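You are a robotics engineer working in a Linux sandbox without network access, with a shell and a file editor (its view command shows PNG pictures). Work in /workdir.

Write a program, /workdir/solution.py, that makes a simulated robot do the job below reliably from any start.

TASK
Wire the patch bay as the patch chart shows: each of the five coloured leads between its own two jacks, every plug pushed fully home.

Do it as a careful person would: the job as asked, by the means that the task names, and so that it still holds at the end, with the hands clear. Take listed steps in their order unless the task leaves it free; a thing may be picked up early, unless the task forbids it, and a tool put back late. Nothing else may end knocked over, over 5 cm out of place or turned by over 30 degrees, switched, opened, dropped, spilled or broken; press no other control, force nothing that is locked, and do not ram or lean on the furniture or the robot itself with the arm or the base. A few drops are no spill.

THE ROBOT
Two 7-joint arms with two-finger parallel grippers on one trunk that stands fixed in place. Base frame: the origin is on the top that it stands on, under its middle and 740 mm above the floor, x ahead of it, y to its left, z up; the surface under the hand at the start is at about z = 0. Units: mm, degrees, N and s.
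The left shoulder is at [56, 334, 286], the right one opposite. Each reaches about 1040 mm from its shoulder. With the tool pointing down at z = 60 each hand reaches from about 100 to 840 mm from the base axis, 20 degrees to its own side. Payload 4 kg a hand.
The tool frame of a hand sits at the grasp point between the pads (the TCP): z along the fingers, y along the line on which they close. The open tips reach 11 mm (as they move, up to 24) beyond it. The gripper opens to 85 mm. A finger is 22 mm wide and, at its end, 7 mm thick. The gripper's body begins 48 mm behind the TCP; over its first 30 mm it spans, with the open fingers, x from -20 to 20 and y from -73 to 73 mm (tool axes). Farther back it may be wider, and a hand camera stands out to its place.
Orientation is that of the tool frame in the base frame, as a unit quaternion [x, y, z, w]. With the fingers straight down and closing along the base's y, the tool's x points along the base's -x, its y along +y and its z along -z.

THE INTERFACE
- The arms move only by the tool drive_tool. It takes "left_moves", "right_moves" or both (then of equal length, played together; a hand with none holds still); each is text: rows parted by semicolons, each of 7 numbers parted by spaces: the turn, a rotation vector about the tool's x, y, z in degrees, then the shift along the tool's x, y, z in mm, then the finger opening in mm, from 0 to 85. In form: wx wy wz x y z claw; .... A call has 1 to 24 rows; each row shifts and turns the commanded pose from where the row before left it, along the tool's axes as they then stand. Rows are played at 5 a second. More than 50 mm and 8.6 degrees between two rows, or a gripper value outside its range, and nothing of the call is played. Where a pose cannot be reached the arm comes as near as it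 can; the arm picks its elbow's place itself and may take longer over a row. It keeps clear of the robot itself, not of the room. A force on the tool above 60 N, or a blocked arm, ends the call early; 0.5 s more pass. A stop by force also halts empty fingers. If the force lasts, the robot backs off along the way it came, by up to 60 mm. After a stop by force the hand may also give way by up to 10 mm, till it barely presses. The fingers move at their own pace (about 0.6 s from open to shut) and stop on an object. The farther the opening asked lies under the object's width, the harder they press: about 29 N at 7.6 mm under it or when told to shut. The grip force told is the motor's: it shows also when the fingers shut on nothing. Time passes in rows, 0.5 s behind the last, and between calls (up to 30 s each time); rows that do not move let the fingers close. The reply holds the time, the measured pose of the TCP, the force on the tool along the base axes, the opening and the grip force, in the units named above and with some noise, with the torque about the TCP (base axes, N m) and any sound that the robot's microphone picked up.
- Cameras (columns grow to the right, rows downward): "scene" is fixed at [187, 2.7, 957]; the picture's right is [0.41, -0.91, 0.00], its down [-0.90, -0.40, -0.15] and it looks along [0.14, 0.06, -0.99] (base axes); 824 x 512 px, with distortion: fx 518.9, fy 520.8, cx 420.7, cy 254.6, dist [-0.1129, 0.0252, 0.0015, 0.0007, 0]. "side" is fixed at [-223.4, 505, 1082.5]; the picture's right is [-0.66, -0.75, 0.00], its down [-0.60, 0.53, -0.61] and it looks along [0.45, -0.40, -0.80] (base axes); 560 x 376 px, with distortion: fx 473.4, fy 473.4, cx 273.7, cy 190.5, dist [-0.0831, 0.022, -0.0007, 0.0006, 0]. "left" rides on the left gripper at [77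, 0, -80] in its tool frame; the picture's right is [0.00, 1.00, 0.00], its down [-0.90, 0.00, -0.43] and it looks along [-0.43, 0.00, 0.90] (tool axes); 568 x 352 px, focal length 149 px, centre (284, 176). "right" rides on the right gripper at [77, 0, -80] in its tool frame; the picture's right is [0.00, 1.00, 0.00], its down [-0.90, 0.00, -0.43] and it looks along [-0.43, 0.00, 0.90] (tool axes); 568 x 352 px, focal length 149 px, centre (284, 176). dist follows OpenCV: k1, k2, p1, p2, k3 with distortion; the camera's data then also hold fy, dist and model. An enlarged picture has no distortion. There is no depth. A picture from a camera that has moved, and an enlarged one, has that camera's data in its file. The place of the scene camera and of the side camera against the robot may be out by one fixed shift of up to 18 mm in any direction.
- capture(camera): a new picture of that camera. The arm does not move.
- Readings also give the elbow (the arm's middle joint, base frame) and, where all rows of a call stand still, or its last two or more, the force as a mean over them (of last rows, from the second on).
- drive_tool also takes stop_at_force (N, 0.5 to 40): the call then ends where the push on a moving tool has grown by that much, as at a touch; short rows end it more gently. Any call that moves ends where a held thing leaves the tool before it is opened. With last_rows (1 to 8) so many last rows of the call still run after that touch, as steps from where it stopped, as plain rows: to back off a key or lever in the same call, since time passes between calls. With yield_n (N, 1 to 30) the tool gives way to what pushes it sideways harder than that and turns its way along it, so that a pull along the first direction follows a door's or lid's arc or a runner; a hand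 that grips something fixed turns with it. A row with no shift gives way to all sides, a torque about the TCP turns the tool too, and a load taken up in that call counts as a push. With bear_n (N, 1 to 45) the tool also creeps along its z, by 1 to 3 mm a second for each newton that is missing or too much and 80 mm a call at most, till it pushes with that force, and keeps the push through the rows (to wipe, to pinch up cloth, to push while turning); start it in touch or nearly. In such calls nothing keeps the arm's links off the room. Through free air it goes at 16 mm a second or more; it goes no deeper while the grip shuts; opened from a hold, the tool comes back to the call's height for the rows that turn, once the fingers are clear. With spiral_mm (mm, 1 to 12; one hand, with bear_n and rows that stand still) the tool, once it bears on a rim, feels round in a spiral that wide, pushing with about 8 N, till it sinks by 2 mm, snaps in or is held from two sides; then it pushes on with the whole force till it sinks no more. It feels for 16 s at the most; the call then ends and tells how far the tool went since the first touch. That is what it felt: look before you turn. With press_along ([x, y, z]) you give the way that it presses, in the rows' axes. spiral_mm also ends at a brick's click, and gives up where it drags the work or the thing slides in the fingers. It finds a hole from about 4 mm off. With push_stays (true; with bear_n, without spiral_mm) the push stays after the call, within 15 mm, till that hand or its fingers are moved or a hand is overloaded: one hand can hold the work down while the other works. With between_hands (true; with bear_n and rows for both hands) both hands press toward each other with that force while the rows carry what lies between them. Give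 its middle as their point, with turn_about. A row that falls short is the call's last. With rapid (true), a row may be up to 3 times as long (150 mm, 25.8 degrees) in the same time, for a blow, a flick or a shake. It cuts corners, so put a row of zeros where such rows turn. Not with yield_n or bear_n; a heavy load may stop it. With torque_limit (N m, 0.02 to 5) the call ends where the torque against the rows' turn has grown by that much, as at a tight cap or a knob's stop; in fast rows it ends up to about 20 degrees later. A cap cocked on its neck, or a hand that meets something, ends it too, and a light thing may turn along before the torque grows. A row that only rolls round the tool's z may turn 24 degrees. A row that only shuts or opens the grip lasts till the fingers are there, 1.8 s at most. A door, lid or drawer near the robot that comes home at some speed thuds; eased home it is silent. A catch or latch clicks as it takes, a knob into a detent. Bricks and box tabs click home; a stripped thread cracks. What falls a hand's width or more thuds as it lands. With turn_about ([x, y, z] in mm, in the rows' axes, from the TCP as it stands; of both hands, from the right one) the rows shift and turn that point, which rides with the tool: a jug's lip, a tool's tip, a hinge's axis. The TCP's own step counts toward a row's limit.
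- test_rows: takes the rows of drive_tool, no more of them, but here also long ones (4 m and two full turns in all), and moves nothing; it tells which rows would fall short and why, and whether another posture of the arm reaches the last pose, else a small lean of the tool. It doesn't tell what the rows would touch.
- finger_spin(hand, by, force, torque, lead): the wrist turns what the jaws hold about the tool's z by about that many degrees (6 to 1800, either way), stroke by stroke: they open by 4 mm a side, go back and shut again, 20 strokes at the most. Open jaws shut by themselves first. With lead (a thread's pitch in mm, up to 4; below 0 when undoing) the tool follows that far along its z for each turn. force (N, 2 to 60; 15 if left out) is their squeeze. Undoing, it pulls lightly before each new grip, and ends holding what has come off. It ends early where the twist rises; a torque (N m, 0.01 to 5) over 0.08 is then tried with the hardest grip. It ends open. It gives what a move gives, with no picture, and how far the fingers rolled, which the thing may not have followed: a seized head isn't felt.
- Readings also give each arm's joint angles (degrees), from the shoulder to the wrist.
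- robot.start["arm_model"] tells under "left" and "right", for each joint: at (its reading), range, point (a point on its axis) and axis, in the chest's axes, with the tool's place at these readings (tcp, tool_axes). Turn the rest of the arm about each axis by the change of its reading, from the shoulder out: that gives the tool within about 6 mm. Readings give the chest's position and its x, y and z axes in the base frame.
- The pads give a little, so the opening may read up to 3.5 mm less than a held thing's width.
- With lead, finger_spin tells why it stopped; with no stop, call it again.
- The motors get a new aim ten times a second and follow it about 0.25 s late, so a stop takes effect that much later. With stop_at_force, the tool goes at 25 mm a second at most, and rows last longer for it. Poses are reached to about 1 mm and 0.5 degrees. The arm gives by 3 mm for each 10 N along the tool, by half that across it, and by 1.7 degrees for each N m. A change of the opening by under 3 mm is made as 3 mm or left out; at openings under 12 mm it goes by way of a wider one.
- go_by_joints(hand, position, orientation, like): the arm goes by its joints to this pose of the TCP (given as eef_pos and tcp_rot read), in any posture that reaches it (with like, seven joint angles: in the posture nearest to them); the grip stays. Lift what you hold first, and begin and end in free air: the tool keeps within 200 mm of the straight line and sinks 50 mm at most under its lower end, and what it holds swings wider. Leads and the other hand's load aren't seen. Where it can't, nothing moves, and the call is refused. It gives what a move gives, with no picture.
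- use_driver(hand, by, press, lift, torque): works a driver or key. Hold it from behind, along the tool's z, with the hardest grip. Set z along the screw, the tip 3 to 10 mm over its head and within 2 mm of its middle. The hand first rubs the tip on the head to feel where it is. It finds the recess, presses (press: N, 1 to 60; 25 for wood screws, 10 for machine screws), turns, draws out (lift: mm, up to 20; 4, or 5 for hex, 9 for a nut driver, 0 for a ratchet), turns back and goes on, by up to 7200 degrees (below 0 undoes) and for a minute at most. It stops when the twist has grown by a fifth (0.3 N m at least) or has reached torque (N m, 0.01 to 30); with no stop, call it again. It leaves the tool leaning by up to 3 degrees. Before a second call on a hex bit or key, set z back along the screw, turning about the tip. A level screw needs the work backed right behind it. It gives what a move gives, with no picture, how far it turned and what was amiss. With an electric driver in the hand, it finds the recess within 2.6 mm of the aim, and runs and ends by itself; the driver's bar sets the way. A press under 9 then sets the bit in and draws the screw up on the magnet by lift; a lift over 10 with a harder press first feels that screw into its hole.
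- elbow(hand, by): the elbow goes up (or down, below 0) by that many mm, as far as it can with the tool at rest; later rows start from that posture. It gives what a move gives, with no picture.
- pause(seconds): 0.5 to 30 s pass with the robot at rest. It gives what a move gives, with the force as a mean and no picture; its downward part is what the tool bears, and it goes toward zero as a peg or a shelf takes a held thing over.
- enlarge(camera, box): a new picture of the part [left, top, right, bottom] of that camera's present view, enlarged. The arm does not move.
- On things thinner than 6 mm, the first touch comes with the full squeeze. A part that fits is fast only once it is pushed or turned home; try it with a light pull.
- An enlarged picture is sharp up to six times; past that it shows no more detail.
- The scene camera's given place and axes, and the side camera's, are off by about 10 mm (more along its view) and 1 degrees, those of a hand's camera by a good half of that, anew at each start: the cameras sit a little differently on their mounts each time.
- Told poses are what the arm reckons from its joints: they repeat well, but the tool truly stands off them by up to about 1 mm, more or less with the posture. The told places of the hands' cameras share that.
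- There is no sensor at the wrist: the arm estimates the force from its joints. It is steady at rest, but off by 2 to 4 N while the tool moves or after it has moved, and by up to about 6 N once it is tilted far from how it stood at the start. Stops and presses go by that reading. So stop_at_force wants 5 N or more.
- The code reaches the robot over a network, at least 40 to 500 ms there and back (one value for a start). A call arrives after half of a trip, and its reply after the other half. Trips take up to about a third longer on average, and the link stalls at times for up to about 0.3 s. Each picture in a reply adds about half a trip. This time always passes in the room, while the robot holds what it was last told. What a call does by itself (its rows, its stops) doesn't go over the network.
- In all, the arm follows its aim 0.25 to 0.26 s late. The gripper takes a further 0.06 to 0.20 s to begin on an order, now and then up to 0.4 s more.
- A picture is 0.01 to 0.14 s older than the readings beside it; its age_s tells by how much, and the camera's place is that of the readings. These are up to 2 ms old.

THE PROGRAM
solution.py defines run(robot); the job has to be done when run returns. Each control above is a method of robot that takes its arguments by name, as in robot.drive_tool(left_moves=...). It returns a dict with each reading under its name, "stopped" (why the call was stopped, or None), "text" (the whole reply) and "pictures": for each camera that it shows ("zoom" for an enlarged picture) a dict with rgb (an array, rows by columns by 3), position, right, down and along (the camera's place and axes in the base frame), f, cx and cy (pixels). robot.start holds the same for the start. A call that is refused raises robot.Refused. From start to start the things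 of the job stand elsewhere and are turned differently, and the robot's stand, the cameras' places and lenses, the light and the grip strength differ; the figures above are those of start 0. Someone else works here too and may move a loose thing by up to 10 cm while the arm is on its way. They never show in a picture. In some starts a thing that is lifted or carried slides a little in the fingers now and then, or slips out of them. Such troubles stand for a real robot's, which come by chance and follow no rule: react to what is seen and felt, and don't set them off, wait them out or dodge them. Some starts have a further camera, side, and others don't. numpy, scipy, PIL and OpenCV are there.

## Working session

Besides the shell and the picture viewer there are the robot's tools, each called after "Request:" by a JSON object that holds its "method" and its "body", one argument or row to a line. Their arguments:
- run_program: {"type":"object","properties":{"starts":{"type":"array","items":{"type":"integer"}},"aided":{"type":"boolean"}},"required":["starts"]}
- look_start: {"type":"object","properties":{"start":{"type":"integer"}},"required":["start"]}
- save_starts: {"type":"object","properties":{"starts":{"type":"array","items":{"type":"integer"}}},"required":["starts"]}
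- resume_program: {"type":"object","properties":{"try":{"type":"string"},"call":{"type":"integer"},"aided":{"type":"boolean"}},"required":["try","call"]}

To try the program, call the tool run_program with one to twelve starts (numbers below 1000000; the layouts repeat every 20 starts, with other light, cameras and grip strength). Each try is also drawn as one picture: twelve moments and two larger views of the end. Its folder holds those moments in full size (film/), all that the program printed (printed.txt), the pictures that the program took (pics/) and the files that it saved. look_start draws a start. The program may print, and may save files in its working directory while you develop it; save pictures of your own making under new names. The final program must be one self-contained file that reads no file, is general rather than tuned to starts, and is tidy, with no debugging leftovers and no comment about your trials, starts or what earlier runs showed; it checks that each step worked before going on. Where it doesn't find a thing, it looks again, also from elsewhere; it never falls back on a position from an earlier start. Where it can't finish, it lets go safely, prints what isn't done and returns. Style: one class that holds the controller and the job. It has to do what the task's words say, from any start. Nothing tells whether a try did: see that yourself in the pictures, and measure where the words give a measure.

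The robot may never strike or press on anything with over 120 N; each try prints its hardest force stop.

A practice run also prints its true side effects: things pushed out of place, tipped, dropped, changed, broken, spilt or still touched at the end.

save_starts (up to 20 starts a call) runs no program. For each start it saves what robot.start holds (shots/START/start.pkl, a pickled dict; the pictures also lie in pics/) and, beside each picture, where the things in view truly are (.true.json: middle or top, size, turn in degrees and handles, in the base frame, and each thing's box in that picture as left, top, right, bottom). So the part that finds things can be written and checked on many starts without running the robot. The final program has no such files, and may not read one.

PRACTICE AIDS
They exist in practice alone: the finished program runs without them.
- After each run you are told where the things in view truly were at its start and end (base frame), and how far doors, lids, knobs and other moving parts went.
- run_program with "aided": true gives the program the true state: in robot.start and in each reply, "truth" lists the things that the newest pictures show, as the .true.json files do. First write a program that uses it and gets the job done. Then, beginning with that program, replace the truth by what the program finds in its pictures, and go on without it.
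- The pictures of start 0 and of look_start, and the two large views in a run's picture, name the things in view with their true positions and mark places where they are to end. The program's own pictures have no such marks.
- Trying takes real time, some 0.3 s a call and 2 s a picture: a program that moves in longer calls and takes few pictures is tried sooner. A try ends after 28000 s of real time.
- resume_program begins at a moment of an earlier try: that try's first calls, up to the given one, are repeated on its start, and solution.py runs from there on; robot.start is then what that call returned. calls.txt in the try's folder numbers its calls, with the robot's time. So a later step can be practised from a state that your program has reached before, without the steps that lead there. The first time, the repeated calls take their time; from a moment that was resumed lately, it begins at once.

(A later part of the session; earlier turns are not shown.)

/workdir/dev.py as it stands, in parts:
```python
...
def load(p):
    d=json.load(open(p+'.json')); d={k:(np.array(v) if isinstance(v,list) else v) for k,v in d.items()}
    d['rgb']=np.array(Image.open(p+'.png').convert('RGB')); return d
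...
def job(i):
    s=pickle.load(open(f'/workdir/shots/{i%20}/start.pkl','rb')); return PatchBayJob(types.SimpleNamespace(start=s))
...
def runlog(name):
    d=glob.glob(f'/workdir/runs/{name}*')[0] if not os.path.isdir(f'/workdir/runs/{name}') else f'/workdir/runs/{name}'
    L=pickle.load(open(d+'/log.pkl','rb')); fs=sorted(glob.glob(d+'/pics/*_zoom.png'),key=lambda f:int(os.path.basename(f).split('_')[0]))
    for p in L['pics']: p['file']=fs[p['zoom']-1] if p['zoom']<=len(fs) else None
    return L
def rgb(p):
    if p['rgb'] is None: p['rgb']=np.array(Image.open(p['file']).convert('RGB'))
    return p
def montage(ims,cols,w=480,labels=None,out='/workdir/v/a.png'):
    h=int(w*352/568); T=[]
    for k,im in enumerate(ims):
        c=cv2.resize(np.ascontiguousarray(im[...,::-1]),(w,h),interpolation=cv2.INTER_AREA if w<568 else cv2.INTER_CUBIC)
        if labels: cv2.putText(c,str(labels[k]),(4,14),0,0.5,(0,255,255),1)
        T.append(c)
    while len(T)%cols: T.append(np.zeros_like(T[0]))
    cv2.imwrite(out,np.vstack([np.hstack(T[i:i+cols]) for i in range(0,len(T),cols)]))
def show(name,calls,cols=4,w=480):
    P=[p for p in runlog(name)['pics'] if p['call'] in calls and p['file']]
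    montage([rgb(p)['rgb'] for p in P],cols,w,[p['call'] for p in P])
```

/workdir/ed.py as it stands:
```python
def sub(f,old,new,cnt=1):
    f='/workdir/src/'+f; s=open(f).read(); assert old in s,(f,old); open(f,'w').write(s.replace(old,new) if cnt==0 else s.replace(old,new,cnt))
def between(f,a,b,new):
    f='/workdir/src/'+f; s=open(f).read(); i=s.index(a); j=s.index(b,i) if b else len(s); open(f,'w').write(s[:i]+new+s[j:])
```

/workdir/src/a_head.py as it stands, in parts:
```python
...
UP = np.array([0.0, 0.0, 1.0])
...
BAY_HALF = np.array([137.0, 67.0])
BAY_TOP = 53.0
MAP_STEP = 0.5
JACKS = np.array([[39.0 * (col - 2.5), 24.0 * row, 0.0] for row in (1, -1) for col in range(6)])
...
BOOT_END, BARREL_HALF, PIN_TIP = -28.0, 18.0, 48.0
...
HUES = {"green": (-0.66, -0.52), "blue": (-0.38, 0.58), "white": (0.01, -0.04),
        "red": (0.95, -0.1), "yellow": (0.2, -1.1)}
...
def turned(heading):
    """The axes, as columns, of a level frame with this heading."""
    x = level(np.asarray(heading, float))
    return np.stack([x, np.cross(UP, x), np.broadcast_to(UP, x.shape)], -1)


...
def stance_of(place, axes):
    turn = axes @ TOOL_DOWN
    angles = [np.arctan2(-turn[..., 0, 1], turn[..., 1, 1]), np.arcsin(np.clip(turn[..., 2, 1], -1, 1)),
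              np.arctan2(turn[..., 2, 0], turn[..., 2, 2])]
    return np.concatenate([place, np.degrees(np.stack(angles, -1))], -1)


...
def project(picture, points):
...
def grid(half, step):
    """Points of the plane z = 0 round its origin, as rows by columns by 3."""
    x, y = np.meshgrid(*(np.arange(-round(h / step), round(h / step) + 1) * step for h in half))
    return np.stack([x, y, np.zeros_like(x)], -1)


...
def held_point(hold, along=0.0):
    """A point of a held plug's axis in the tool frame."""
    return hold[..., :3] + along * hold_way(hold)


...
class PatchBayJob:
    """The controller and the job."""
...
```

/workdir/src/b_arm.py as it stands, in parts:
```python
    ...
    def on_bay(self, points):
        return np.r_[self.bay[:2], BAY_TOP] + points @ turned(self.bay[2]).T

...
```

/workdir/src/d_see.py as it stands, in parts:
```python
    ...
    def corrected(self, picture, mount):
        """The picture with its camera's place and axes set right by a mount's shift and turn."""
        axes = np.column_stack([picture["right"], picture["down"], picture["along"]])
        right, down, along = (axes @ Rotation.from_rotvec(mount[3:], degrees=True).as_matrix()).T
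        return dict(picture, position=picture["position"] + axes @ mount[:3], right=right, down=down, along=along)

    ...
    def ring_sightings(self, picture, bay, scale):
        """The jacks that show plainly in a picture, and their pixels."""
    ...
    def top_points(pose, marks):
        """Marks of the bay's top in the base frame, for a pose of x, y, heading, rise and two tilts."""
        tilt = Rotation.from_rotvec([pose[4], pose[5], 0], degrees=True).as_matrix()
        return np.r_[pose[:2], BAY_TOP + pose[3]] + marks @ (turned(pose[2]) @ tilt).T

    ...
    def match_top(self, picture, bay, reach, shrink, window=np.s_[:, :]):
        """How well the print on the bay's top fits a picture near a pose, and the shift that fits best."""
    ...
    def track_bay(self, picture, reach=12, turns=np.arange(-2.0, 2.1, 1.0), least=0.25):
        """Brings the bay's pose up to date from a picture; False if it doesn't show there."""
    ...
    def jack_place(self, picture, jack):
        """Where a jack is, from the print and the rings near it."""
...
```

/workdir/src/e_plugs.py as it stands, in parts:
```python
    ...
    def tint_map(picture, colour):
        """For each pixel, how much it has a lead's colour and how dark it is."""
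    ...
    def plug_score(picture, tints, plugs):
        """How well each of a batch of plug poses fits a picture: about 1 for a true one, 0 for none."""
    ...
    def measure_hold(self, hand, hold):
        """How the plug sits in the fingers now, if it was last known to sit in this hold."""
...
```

View /workdir/runs/014_start0/film.png

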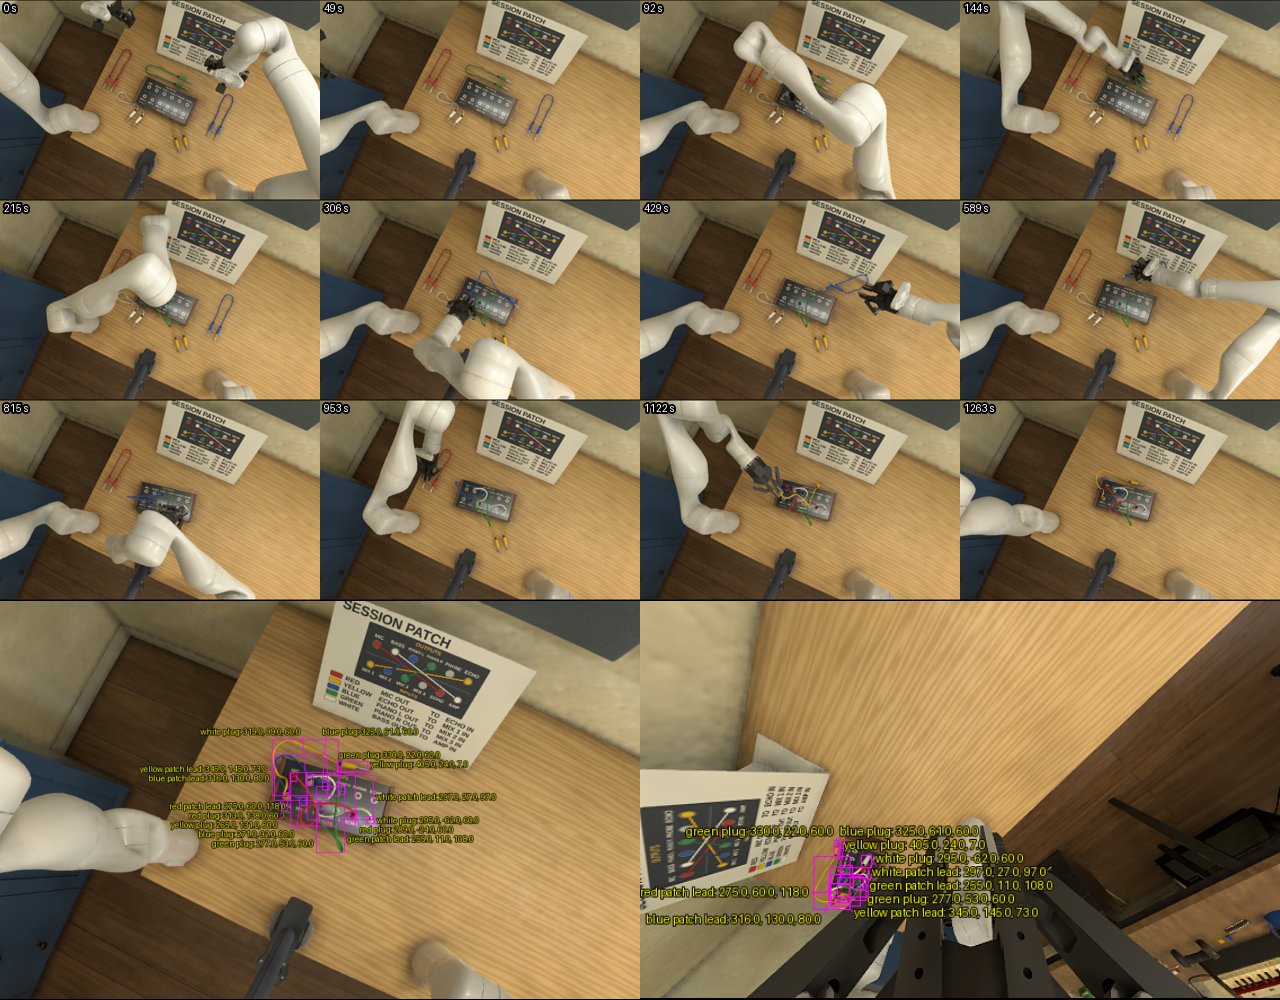

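```bash
cd /workdir && cat runs/015_start0/printed.txt | cut -c1-200 | head -70; python - <<'E'
from dev import *
show('014_start0',[58,59,116,117,463,464,584,585],4,480)
E
```

```text
[116 t0 r3]   hold [ 1.1  0.6  3.5  0.4 -0.7] 1.83 tilt 0.8 true 1 dcentre [-1.2  0.5  1.8]
[117 t0 r7]   lined up 7 [301.3  34.4 -90.7] [0.72, 0.85]
OFFSET (0, 0) f0 [-1.8  0.3  0.4]
   h 27 at [-0.3  0.1 27.9] [0.3 0.1 0.2] F [-2.6  0.1  1.3] False None
   h 23 at [ 0.  -0.5 22.5] [-0.3  0.3 -0. ] F [-3.   1.4 -0.3] False None
   h 19 at [ 0.1  0.4 19.3] [ 0.2 -0.1  0.2] F [-0.   1.9  2. ] False None
   h 15 at [ 0.6  0.5 17.2] [ 0.1 -0.1 -0.4] F [-1.7  2.2  5.2] False None
   h 11 at [-0.5 -0.1 11.3] [-0.2  0.1 -0. ] F [0.2 4.5 7.5] False None
   h 7 at [-0.3 -0.4  9.9] [-0.2 -0.1 -0.1] F [-0.   2.9 12.8] False None
   h 3 at [-0.6 -0.2  1.6] [ 0.2 -0.1 -0.4] F [-0.6  2.   9.4] False None
   h 0 at [-0.9  0.1 -0.3] [ 0.  -0.3 -0. ] F [-4.2  1.6  8.9] True None
    !! call 129 heard: pop
[130 t291 r46]   hold [ 1.4  0.2  3.7  0.9 -1.2] 1.87 tilt 1.3 true 2 dcentre [-0.6  0.4  1.4]
[134 t299 r64]   hold [ 2.   0.4  2.9  0.8 -0.9] 1.82 tilt 0.3 true 1 dcentre [-0.7  0.2  1.4]
[135 t299 r67]   lined up 7 [299.4  34.2 -88.6] [0.76, 0.83]
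OFFSET (-1.5, 0) f0 [-1.3  0.   0.2]
   h 27 at [ 0.1  0.6 27.6] [ 0.1  0.1 -0.4] F [-1.9  1.  -0.2] False None
   h 23 at [ 0.3  0.4 22. ] [-0.2  0.2  0.2] F [-1.   2.7  1.4] False None
   h 19 at [ 0.4 -0.  20.3] [-0.1  0.2  0.2] F [0.4 3.2 4.7] False None
   h 15 at [ 0.6 -0.4 17. ] [ 0.1  0.  -0.2] F [0.9 4.4 9.1] False None
   h 11 at [ 0.7 -0.3 12.3] [ 0.  -0.3 -0.1] F [1.7 5.9 9.3] False None
   h 7 at [ 0.6 -0.5 10.6] [-0.2 -0.5 -0.2] F [ 2.8  5.8 16.5] False None
   h 3 at [ 0.1 -0.2  0.7] [0.1 0.2 0.3] F [ 2.1  2.3 12.4] False None
   h 0 at [ 0.2 -0.2 -1.2] [ 0.1  0.1 -0. ] F [ 1.5  2.6 11.1] False None
   h -3 at [-0.1  0.1 -2.7] [ 0.1 -0.1  0.2] F [ 3.4  4.3 10.4] True None
    !! call 148 heard: pop
[149 t316 r102]   hold [-0.2  0.5  0.7  4.1 -0.8] 1.89 tilt 3.4 true 4 dcentre [-0.1  1.1  1.3]
[150 t316 r105]   lined up 7 [299.5  34.3 -88.6] [0.78, 0.84]
OFFSET (1.5, 0) f0 [ 0.1  0.7 -0.4]
   h 27 at [-0.  -0.1 29. ] [ 0.1 -0.1  0. ] F [0.4 1.  5.5] False None
   h 23 at [ 0.   0.5 20.6] [0.  0.1 0. ] F [0.3 1.1 0.9] False None
   h 19 at [ 0.2  0.1 20.3] [-0.1  0.3 -0.1] F [0.7 2.5 3. ] False None
   h 15 at [-0.3  0.2 18.1] [-0.1 -0.2 -0.3] F [-0.4  3.7  9.9] False None
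   h 11 at [-1.  -0.1 12.3] [-0.2 -0.2  0. ] F [-2.7  3.7 11.2] False None
   h 7 at [-1.2 -0.4 11.1] [-0.1  0.1 -0.7] F [-4.1  6.2 18.9] False None
   h 3 at [-1.3 -0.  -0.2] [-0.   0.2 -0.1] F [-6.7  3.5 12.2] True None
    !! call 161 heard: pop
[162 t332 r139]   hold [-0.4  0.8  0.4  1.5 -1.4] 1.89 tilt 1.3 true 1 dcentre [-0.1  1.   1.1]
[164 t332 r144]   lined up 7 [296.9  35.1 -85.8] [0.73, 0.84]
OFFSET (0, 1.5) f0 [-1.4 -0.4  0. ]
   h 27 at [-0.2 -0.8 27.8] [-0.  -0.2 -0.1] F [ 0.2 -0.3  0. ] False None
   h 23 at [-0.3 -0.4 23.6] [ 0.1  0.1 -0.1] F [-1.8 -2.1  1.9] False None
   h 19 at [ 0.1 -0.  20.2] [ 0.  -0.  -0.3] F [-1.4 -3.   3.9] False None
   h 15 at [-0.1 -0.  15.3] [ 0.1  0.  -0.1] F [-0.9 -4.   6.3] False None
   h 11 at [-0.1 -0.  12.4] [-0.1 -0.   0.1] F [-2.1 -1.3  8.8] False None
   h 7 at [-0.4 -0.4 11. ] [ 0.  -0.3 -0.2] F [-1.6 -1.4 16.2] False None
   h 3 at [-0.6 -0.6  1. ] [ 0.2  0.1 -0.1] F [-2.3 -3.8 13. ] False None
   h 0 at [-0.4 -0.4 -0.5] [ 0.1  0.  -0.2] F [-2.5 -4.2 11.6] True None
    !! call 176 heard: pop
[177 t350 r185]   hold [-0.7  0.6  0.4  6.4  0.2] 1.78 tilt 5.9 true 7 dcentre [-1.   0.9  0.9]
[179 t350 r191]   lined up 7 [295.6  33.3 -82.9] [0.8, 0.83]
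OFFSET (0, -1.5) f0 [-0.5 -1.3  1.1]
   h 27 at [-0.1  0.4 27.9] [-0.1 -0.  -0. ] F [ 1.1 -0.4  3.1] False None
   h 23 at [-0.7  1.  21.3] [ 0.2  0.4 -0.2] F [-0.2 -0.1 -0.5] False None
   h 19 at [-0.2  0.2 20.5] [-0.2  0.3 -0. ] F [-1.4  3.6  1.3] False None
   h 15 at [ 0.1  0.1 17.6] [-0.1 -0.  -0. ] F [-0.1  5.5  8.2] False None
   h 11 at [-0.3  0.1 12.5] [-0.  -0.4 -0.1] F [0.9 5.1 8.7] False None
   h 7 at [-0.8 -0.1 10.4] [-0.2  0.2 -0.7] F [ 1.2  7.8 19.1] False None
   h 3 at [-1.   0.4  0.3] [ 0.  -0.3 -0.1] F [-1.   6.  12.1] False None
   h 0 at [-0.9  0.3  0. ] [-0.1 -0.  -0.2] F [-3.1  6.2 12.1] False None
   h -3 at [-0.6  0.3 -2.9] [ 0.  0. -0.] F [-5.3  6.6 12.3] True None
    !! call 192 heard: pop
[192 t370 r232] END seated 2 places 0
```

View /workdir/v/a.png

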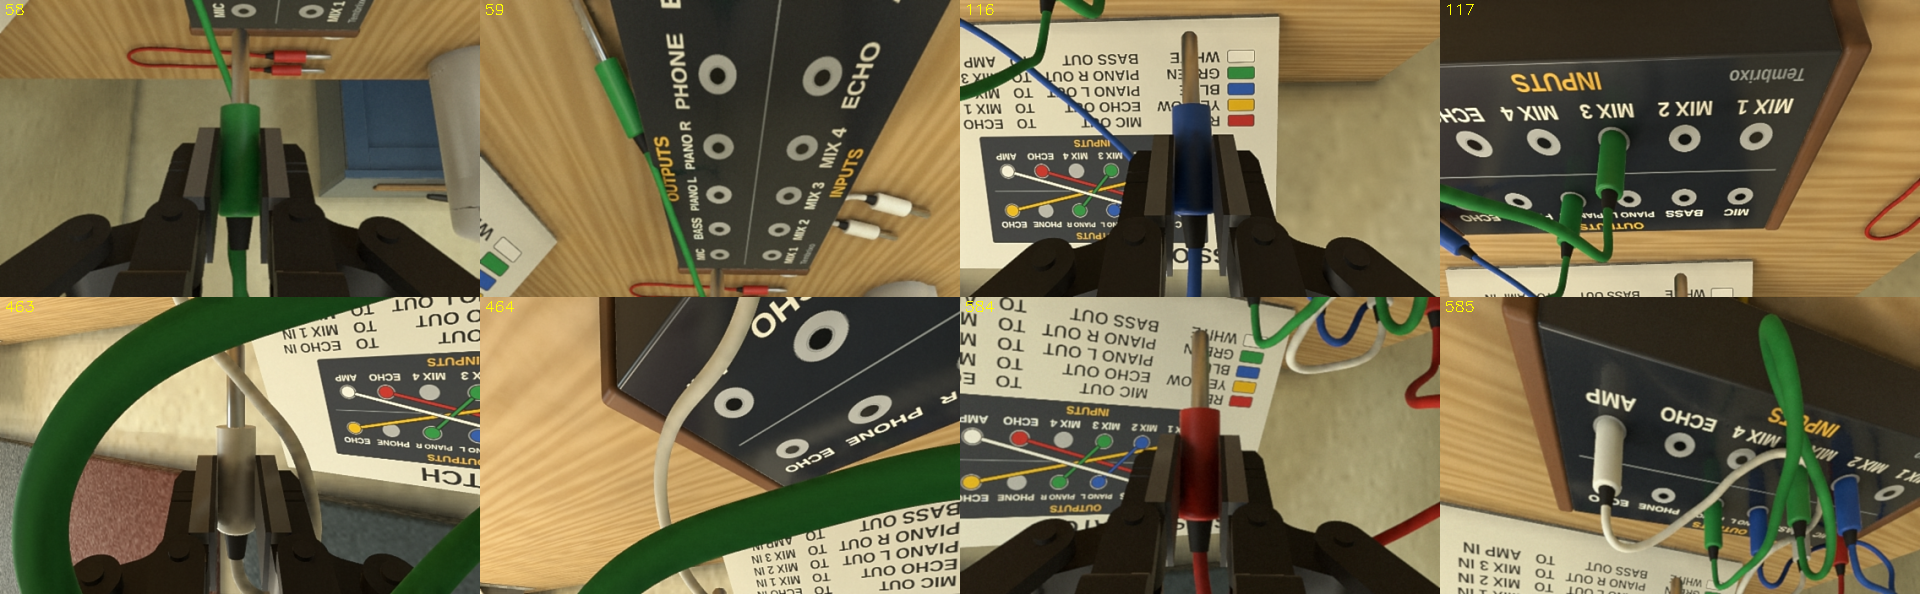

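```bash
cd /workdir && python - <<'E'
from ed import *
between('d_see.py','    def jack_place(','    # ------------------------------------------------------------ the chart','''    def jack_place(self, picture, jack):
        """Where a jack is, in height too, from how the pieces of print round it lie in a picture."""
        spots, size = grid(BAY_HALF - [14, 3], MAP_STEP), int(32 / MAP_STEP)
        marks, pixels = [], []
        for row in range(0, len(spots) - size + 1, size // 2):
            for col in range(0, spots.shape[1] - size + 1, size // 2):
                window = np.s_[row:row + size, col:col + size]
                ink = np.square(self.print_map[window])
                mark = np.average(spots[window].reshape(-1, 3), 0, ink.ravel())
                if ink.mean() > 0.08 and np.linalg.norm(mark - JACKS[jack]) < 120:
                    quality, shift = self.match_top(picture, self.bay, 4, 1, window)
                    if quality > 0.6:
                        marks.append(mark)
                        pixels.append(project(picture, self.on_bay(mark) + shift))
        marks, pixels = np.reshape(marks, (-1, 3)), np.reshape(pixels, (-1, 2))

        def misfit(pose):
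            return np.r_[(project(picture, self.top_points(pose, marks)) - pixels).ravel(),
                         (pose[:3] - self.bay) / [4, 4, 2], pose[3] / 1.5, pose[4:] / 0.3]

        pose = least_squares(misfit, np.r_[self.bay, 0, 0, 0], loss="soft_l1", f_scale=0.5).x
        self.last_quality = (len(marks), pose[3], np.median(np.abs(misfit(pose))))
        return self.top_points(pose, JACKS[jack])

''')
E
cat > t_jack.py <<'E'
from dev import *
from multiprocessing import Pool
cv2.setNumThreads(1)
def items(name):
    L=runlog(name); P=L['pics']; st=pickle.loads(L['states'][min(L['states'])]) if L['states'] else None
    cal=pickle.load(open(f'runs/{name}/cal.pkl','rb')) if os.path.exists(f'runs/{name}/cal.pkl') else None
    pm=cal[1] if cal else st['print_map']
    out=[]
    for a,b in zip(P,P[1:]):
        if isinstance(a['tag'],tuple) and b['call']==a['call']+1 and b['file'] and a['truth']:
            if cal:
                for p in (a,b):
                    told=json.load(open(p['file'][:-4]+'.json')); p.update(PatchBayJob.corrected(None,{k:np.array(told[k]) for k in ('position','right','down','along')},cal[0][p['hand']]))
            out.append((name,a,b,pm,st))
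    return out
def work(x):
    name,a,b,pm,st=x; J=job(int(name.split('start')[1])); J.print_map=pm; J.bay=b['bay']; J.tool=lambda hand:a['tool']; J.photograph=lambda *_:rgb(a)
    _,colour,hold=a['tag'][:3]; place,axes=a['tool']
    J.measure_hold(a['hand'],np.r_[hold,0][:5]); h,_,fit=J.last_hold
    if fit<1.08 or not J.track_bay(rgb(b)): return None
    tip=place+axes@held_point(h,PIN_TIP); jack=int(np.argmin(np.linalg.norm(J.on_bay(JACKS)[:,:2]-tip[:2],axis=1)))
    t0=time.time(); est=J.jack_place(b,jack); dt=time.time()-t0; flat=J.on_bay(JACKS[jack])
    T=[t for t in a['truth'] if t['name']==colour+' plug' and np.linalg.norm(t['centre']-place)<60]
    B=[t for t in (b['truth'] or []) if t['name']=='patch bay']
    if not T or not B: return None
    c=B[0].get('centre',B[0].get('top')); turn=J.bay[2]+((B[0]['turn']-J.bay[2]+45)%90-45)
    true=np.r_[c[:2],BAY_TOP]+turned(turn)@JACKS[jack]
    R=turned(stance_of(place,axes)[3]); perr=(place+axes@held_point(h,10)-T[0]['centre'])@R
    return dict(name=name,hand=a['hand'],call=b['call'],q=J.last_quality,new=(est-true)@R,old=(flat-true)@R,perr=perr,dt=dt)
if __name__=='__main__':
    A=[x for n in sys.argv[1:] for x in items(n)]
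    with Pool(2) as P: R=[r for r in P.map(work,A) if r]
    for key in sorted({(r['name'],r['hand']) for r in R}):
        g=[r for r in R if (r['name'],r['hand'])==key]; print(key,len(g),'tiles/rise/res',np.median([r['q'] for r in g],0),'dt %.2f'%g[0]['dt'])
        for k in ('old','new','perr'): print('   ',k,np.median([r[k] for r in g],0),np.std([r[k] for r in g],0))
        for k in ('old','new'): print('   ',k+'-plug',np.median([r[k]-r['perr'] for r in g],0),np.std([r[k]-r['perr'] for r in g],0))
E
python - <<'E'
from dev import *
L=runlog('014_start0'); print([t for t in L['pics'][30]['truth'] if 'bay' in t['name']])
c=pickle.load(open('runs/014_start0/cal.pkl','rb')); print(c[0], type(c[1]), getattr(c[1],'shape',None))
import os; print(os.path.exists('runs/014_start3/cal.pkl'))
E
```

```text
[{'name': 'patch bay', 'centre': [300.0, 34.0, 28.0], 'size': [274.0, 134.0, 53.0], 'yaw': -91.0, 'tilt': 0, 'foot_top_z': [0.0, 55.0]}]
{'left': array([  3.09,   5.51, -11.76,   0.09,   0.28,  -0.51]), 'right': array([-2.76, -3.04, -2.24, -0.25, -0.16,  0.25])} <class 'numpy.ndarray'> (257, 493)
True
```

```bash
cd /workdir && sed -i "s/B\[0\]\['turn'\]/B[0]['yaw']/" t_jack.py && OMP_NUM_THREADS=1 OPENBLAS_NUM_THREADS=1 python t_jack.py 014_start0 014_start3
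```

```text
('014_start0', 'left') 11 tiles/rise/res [21.    0.46  0.11] dt 0.78
    old [ 0.27 -0.03  0.  ] [0.93 0.67 0.  ]
    new [-0.05  0.22  0.14] [0.66 0.58 0.43]
    perr [-0.82  0.62  0.31] [0.82 0.81 0.34]
    old-plug [-0.33 -0.17 -0.31] [1.21 0.44 0.34]
    new-plug [ 0.5  -0.22 -0.08] [0.9  0.4  0.45]
('014_start0', 'right') 14 tiles/rise/res [63.   -0.39  0.08] dt 0.63
    old [-0.61 -0.47  0.  ] [1.21 0.55 0.  ]
    new [-1.34 -0.66 -0.24] [1.09 0.56 0.39]
    perr [-1.68 -0.59 -0.88] [1.79 0.36 0.51]
    old-plug [1.4  0.2  0.88] [1.43 0.55 0.51]
    new-plug [0.56 0.04 0.41] [1.42 0.54 0.62]
('014_start3', 'left') 8 tiles/rise/res [34.   -0.84  0.1 ] dt 0.63
    old [0.51 0.04 0.  ] [1.25 0.59 0.  ]
    new [-0.2  -0.31 -0.6 ] [1.08 0.73 0.16]
    perr [-1.03 -0.49  0.17] [1.13 0.65 0.3 ]
    old-plug [ 1.04  0.48 -0.17] [1.12 0.44 0.3 ]
    new-plug [ 0.33  0.38 -0.86] [0.96 0.47 0.21]
('014_start3', 'right') 8 tiles/rise/res [50.   -2.35  0.14] dt 0.67
    old [2.58 0.56 0.  ] [0.75 0.64 0.  ]
    new [ 0.06  0.17 -2.24] [0.41 0.63 0.12]
    perr [-0.39 -0.81 -1.63] [1.26 0.59 0.47]
    old-plug [3.98 0.89 1.63] [0.87 0.72 0.47]
    new-plug [ 1.09  0.77 -0.73] [1.13 0.42 0.46]
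```

```bash
cd /workdir && python - <<'E'
from ed import *
sub('d_see.py','''    def jack_place(self, picture, jack):
        """Where a jack is, in height too, from how the pieces of print round it lie in a picture."""''','''    def jack_places(self, picture):
        """Where the jacks are, in height too, from how the pieces of the bay's print lie in a picture."""''')
sub('d_see.py','''                mark = np.average(spots[window].reshape(-1, 3), 0, ink.ravel())
                if ink.mean() > 0.08 and np.linalg.norm(mark - JACKS[jack]) < 120:
                    quality, shift = self.match_top(picture, self.bay, 4, 1, window)
                    if quality > 0.6:
                        marks.append(mark)
                        pixels.append(project(picture, self.on_bay(mark) + shift))
''','''                quality, shift = self.match_top(picture, self.bay, 4, 1, window) if ink.mean() > 0.08 else (0.0, None)
                if quality > 0.6:
                    marks.append(np.average(spots[window].reshape(-1, 3), 0, ink.ravel()))
                    pixels.append(project(picture, self.on_bay(marks[-1]) + shift))
''')
sub('d_see.py','return self.top_points(pose, JACKS[jack])','return self.top_points(pose, JACKS)')
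E
sed -i 's/J.jack_place(b,jack)/J.jack_places(b)[jack]/' t_jack.py && OMP_NUM_THREADS=1 OPENBLAS_NUM_THREADS=1 python t_jack.py 014_start0 014_start3 | grep -v old
python - <<'E'
from dev import *
ims=[]
for n in ('014_start0','014_start3'):
    P=[p for p in runlog(n)['pics'] if p['tag']=='inspect']; print(n,[p['call'] for p in P]); ims+=[rgb(p)['rgb'] for p in P]
montage(ims,4,480)
E
```

```text
('014_start0', 'left') 11 tiles/rise/res [32.    0.45  0.12] dt 0.93
    new [-0.16  0.22 -0.11] [0.65 0.59 0.44]
    perr [-0.82  0.62  0.31] [0.82 0.81 0.34]
    new-plug [ 0.38 -0.19 -0.1 ] [0.83 0.4  0.46]
('014_start0', 'right') 14 tiles/rise/res [77.   -0.41  0.08] dt 0.67
    new [-1.36 -0.65 -0.27] [1.09 0.56 0.39]
    perr [-1.68 -0.59 -0.88] [1.79 0.36 0.51]
    new-plug [0.55 0.04 0.41] [1.41 0.54 0.61]
('014_start3', 'left') 8 tiles/rise/res [47.   -0.8   0.11] dt 0.82
    new [-0.19 -0.31 -0.61] [1.09 0.72 0.16]
    perr [-1.03 -0.49  0.17] [1.13 0.65 0.3 ]
    new-plug [ 0.33  0.38 -0.84] [0.95 0.47 0.2 ]
('014_start3', 'right') 8 tiles/rise/res [55.5  -2.36  0.13] dt 0.68
    new [ 0.04  0.17 -2.25] [0.4  0.64 0.12]
    perr [-0.39 -0.81 -1.63] [1.26 0.59 0.47]
    new-plug [ 1.07  0.77 -0.75] [1.14 0.42 0.48]
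014_start0 [714, 718, 722, 724]
014_start3 []
```

View /workdir/v/a.png

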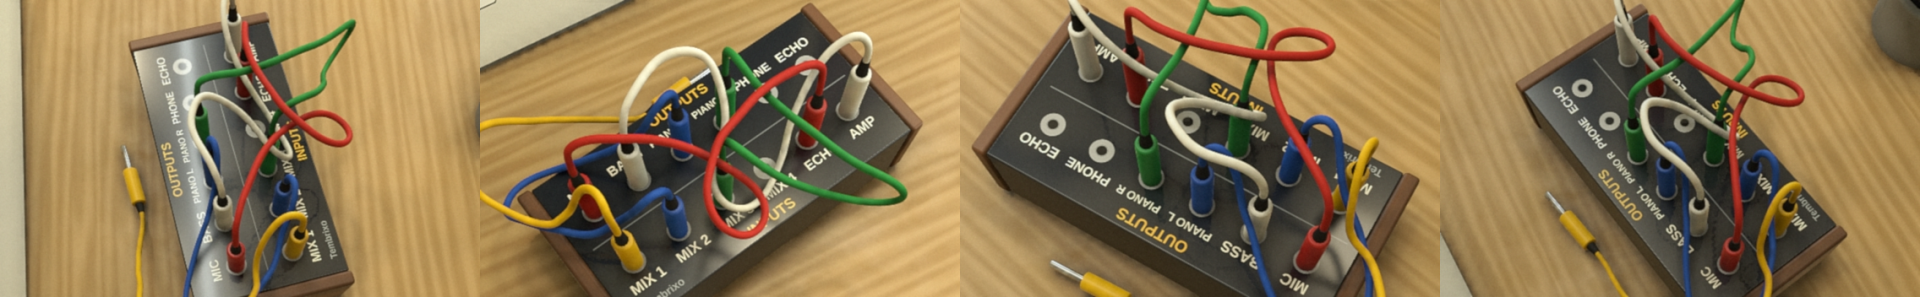

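```bash
cd /workdir && cat > t_insp.py <<'E'
from dev import *
def profile(J,views,jack,colour,rises):
    fits=[]
    for picture,places,tints in views:
        plugs=np.array([[*places[jack]+UP*(BARREL_HALF+r),0,-90] for r in rises])
        fits.append(J.plug_score(picture,tints[colour],plugs))
    return np.array(fits)
for n in sys.argv[1:]:
    L=runlog(n); st=pickle.loads(L['states'][max(L['states'])]); J=job(int(n.split('start')[1]))
    for k,v in st.items(): setattr(J,k,v)
    P=[rgb(p) for p in L['pics'] if p['tag']=='inspect']; views=[]
    for p in P:
        J.bay=p['bay']; ok=J.track_bay(p); q=J.last_quality; pl=J.jack_places(p); print(ok,q,J.last_quality,[int(np.argmin(np.linalg.norm(JACKS-m,axis=1))) for m in J.ring_sightings(p,J.bay,1.0)[0]])
        views.append((p,pl,{k:J.tint_map(p,k) for k in HUES}))
    rises=np.arange(-8,28,1.0)
    for colour,jacks in J.wiring.items():
        for jack in jacks:
            F=profile(J,views,jack,colour,rises); tot=(np.maximum(F,0)**3).mean(0)**(1/3)
            print(colour,jack,'best',rises[tot.argmax()],'%.2f'%tot.max(),'at0 %.2f'%tot[8],'at6 %.2f'%tot[14],'each',rises[F.argmax(1)],F.max(1))
E
python t_insp.py 014_start0
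```

```text
True 0.3392573595046997 (14, np.float64(-0.8462721761659011), np.float64(0.09556094596422327)) [5]
True 0.39518648386001587 (25, np.float64(-1.0787680696019966), np.float64(0.10545381667074594)) []
True 0.4313662052154541 (31, np.float64(-0.4600257630746942), np.float64(0.07890948287206356)) [4, 5]
True 0.44797268509864807 (30, np.float64(-0.7517296757766807), np.float64(0.07021104390055655)) [4, 5]
green 3 best 0.0 0.72 at0 0.72 at6 0.57 each [-3.  0.  0.  0.] [0.53 0.64 0.9  0.76]
green 8 best 1.0 0.50 at0 0.49 at6 0.40 each [4. 6. 1. 2.] [0.23 0.42 0.6  0.62]
blue 2 best 0.0 0.65 at0 0.65 at6 0.49 each [21.  0.  0. -1.] [0.52 0.5  0.85 0.73]
blue 7 best 0.0 0.64 at0 0.64 at6 0.51 each [ 6.  0.  1. -2.] [0.65 0.79 0.53 0.62]
white 1 best -1.0 0.50 at0 0.47 at6 0.26 each [ 0. -1. -1. 27.] [0.39 0.6  0.56 0.39]
white 11 best 0.0 0.43 at0 0.43 at6 0.32 each [11.  0. -2. 17.] [0.44 0.61 0.35 0.28]
red 0 best 1.0 0.76 at0 0.75 at6 0.60 each [1. 1. 0. 1.] [0.68 0.55 0.86 0.87]
red 10 best -1.0 0.52 at0 0.52 at6 0.25 each [-2.  0. -6. -2.] [0.26 0.67 0.57 0.51]
yellow 5 best -4.0 0.08 at0 0.00 at6 0.00 each [-8. -2. -4. -2.] [0.   0.01 0.13 0.  ]
yellow 6 best -2.0 0.75 at0 0.73 at6 0.54 each [-1. -2.  5. -3.] [0.79 1.01 0.45 0.49]
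```

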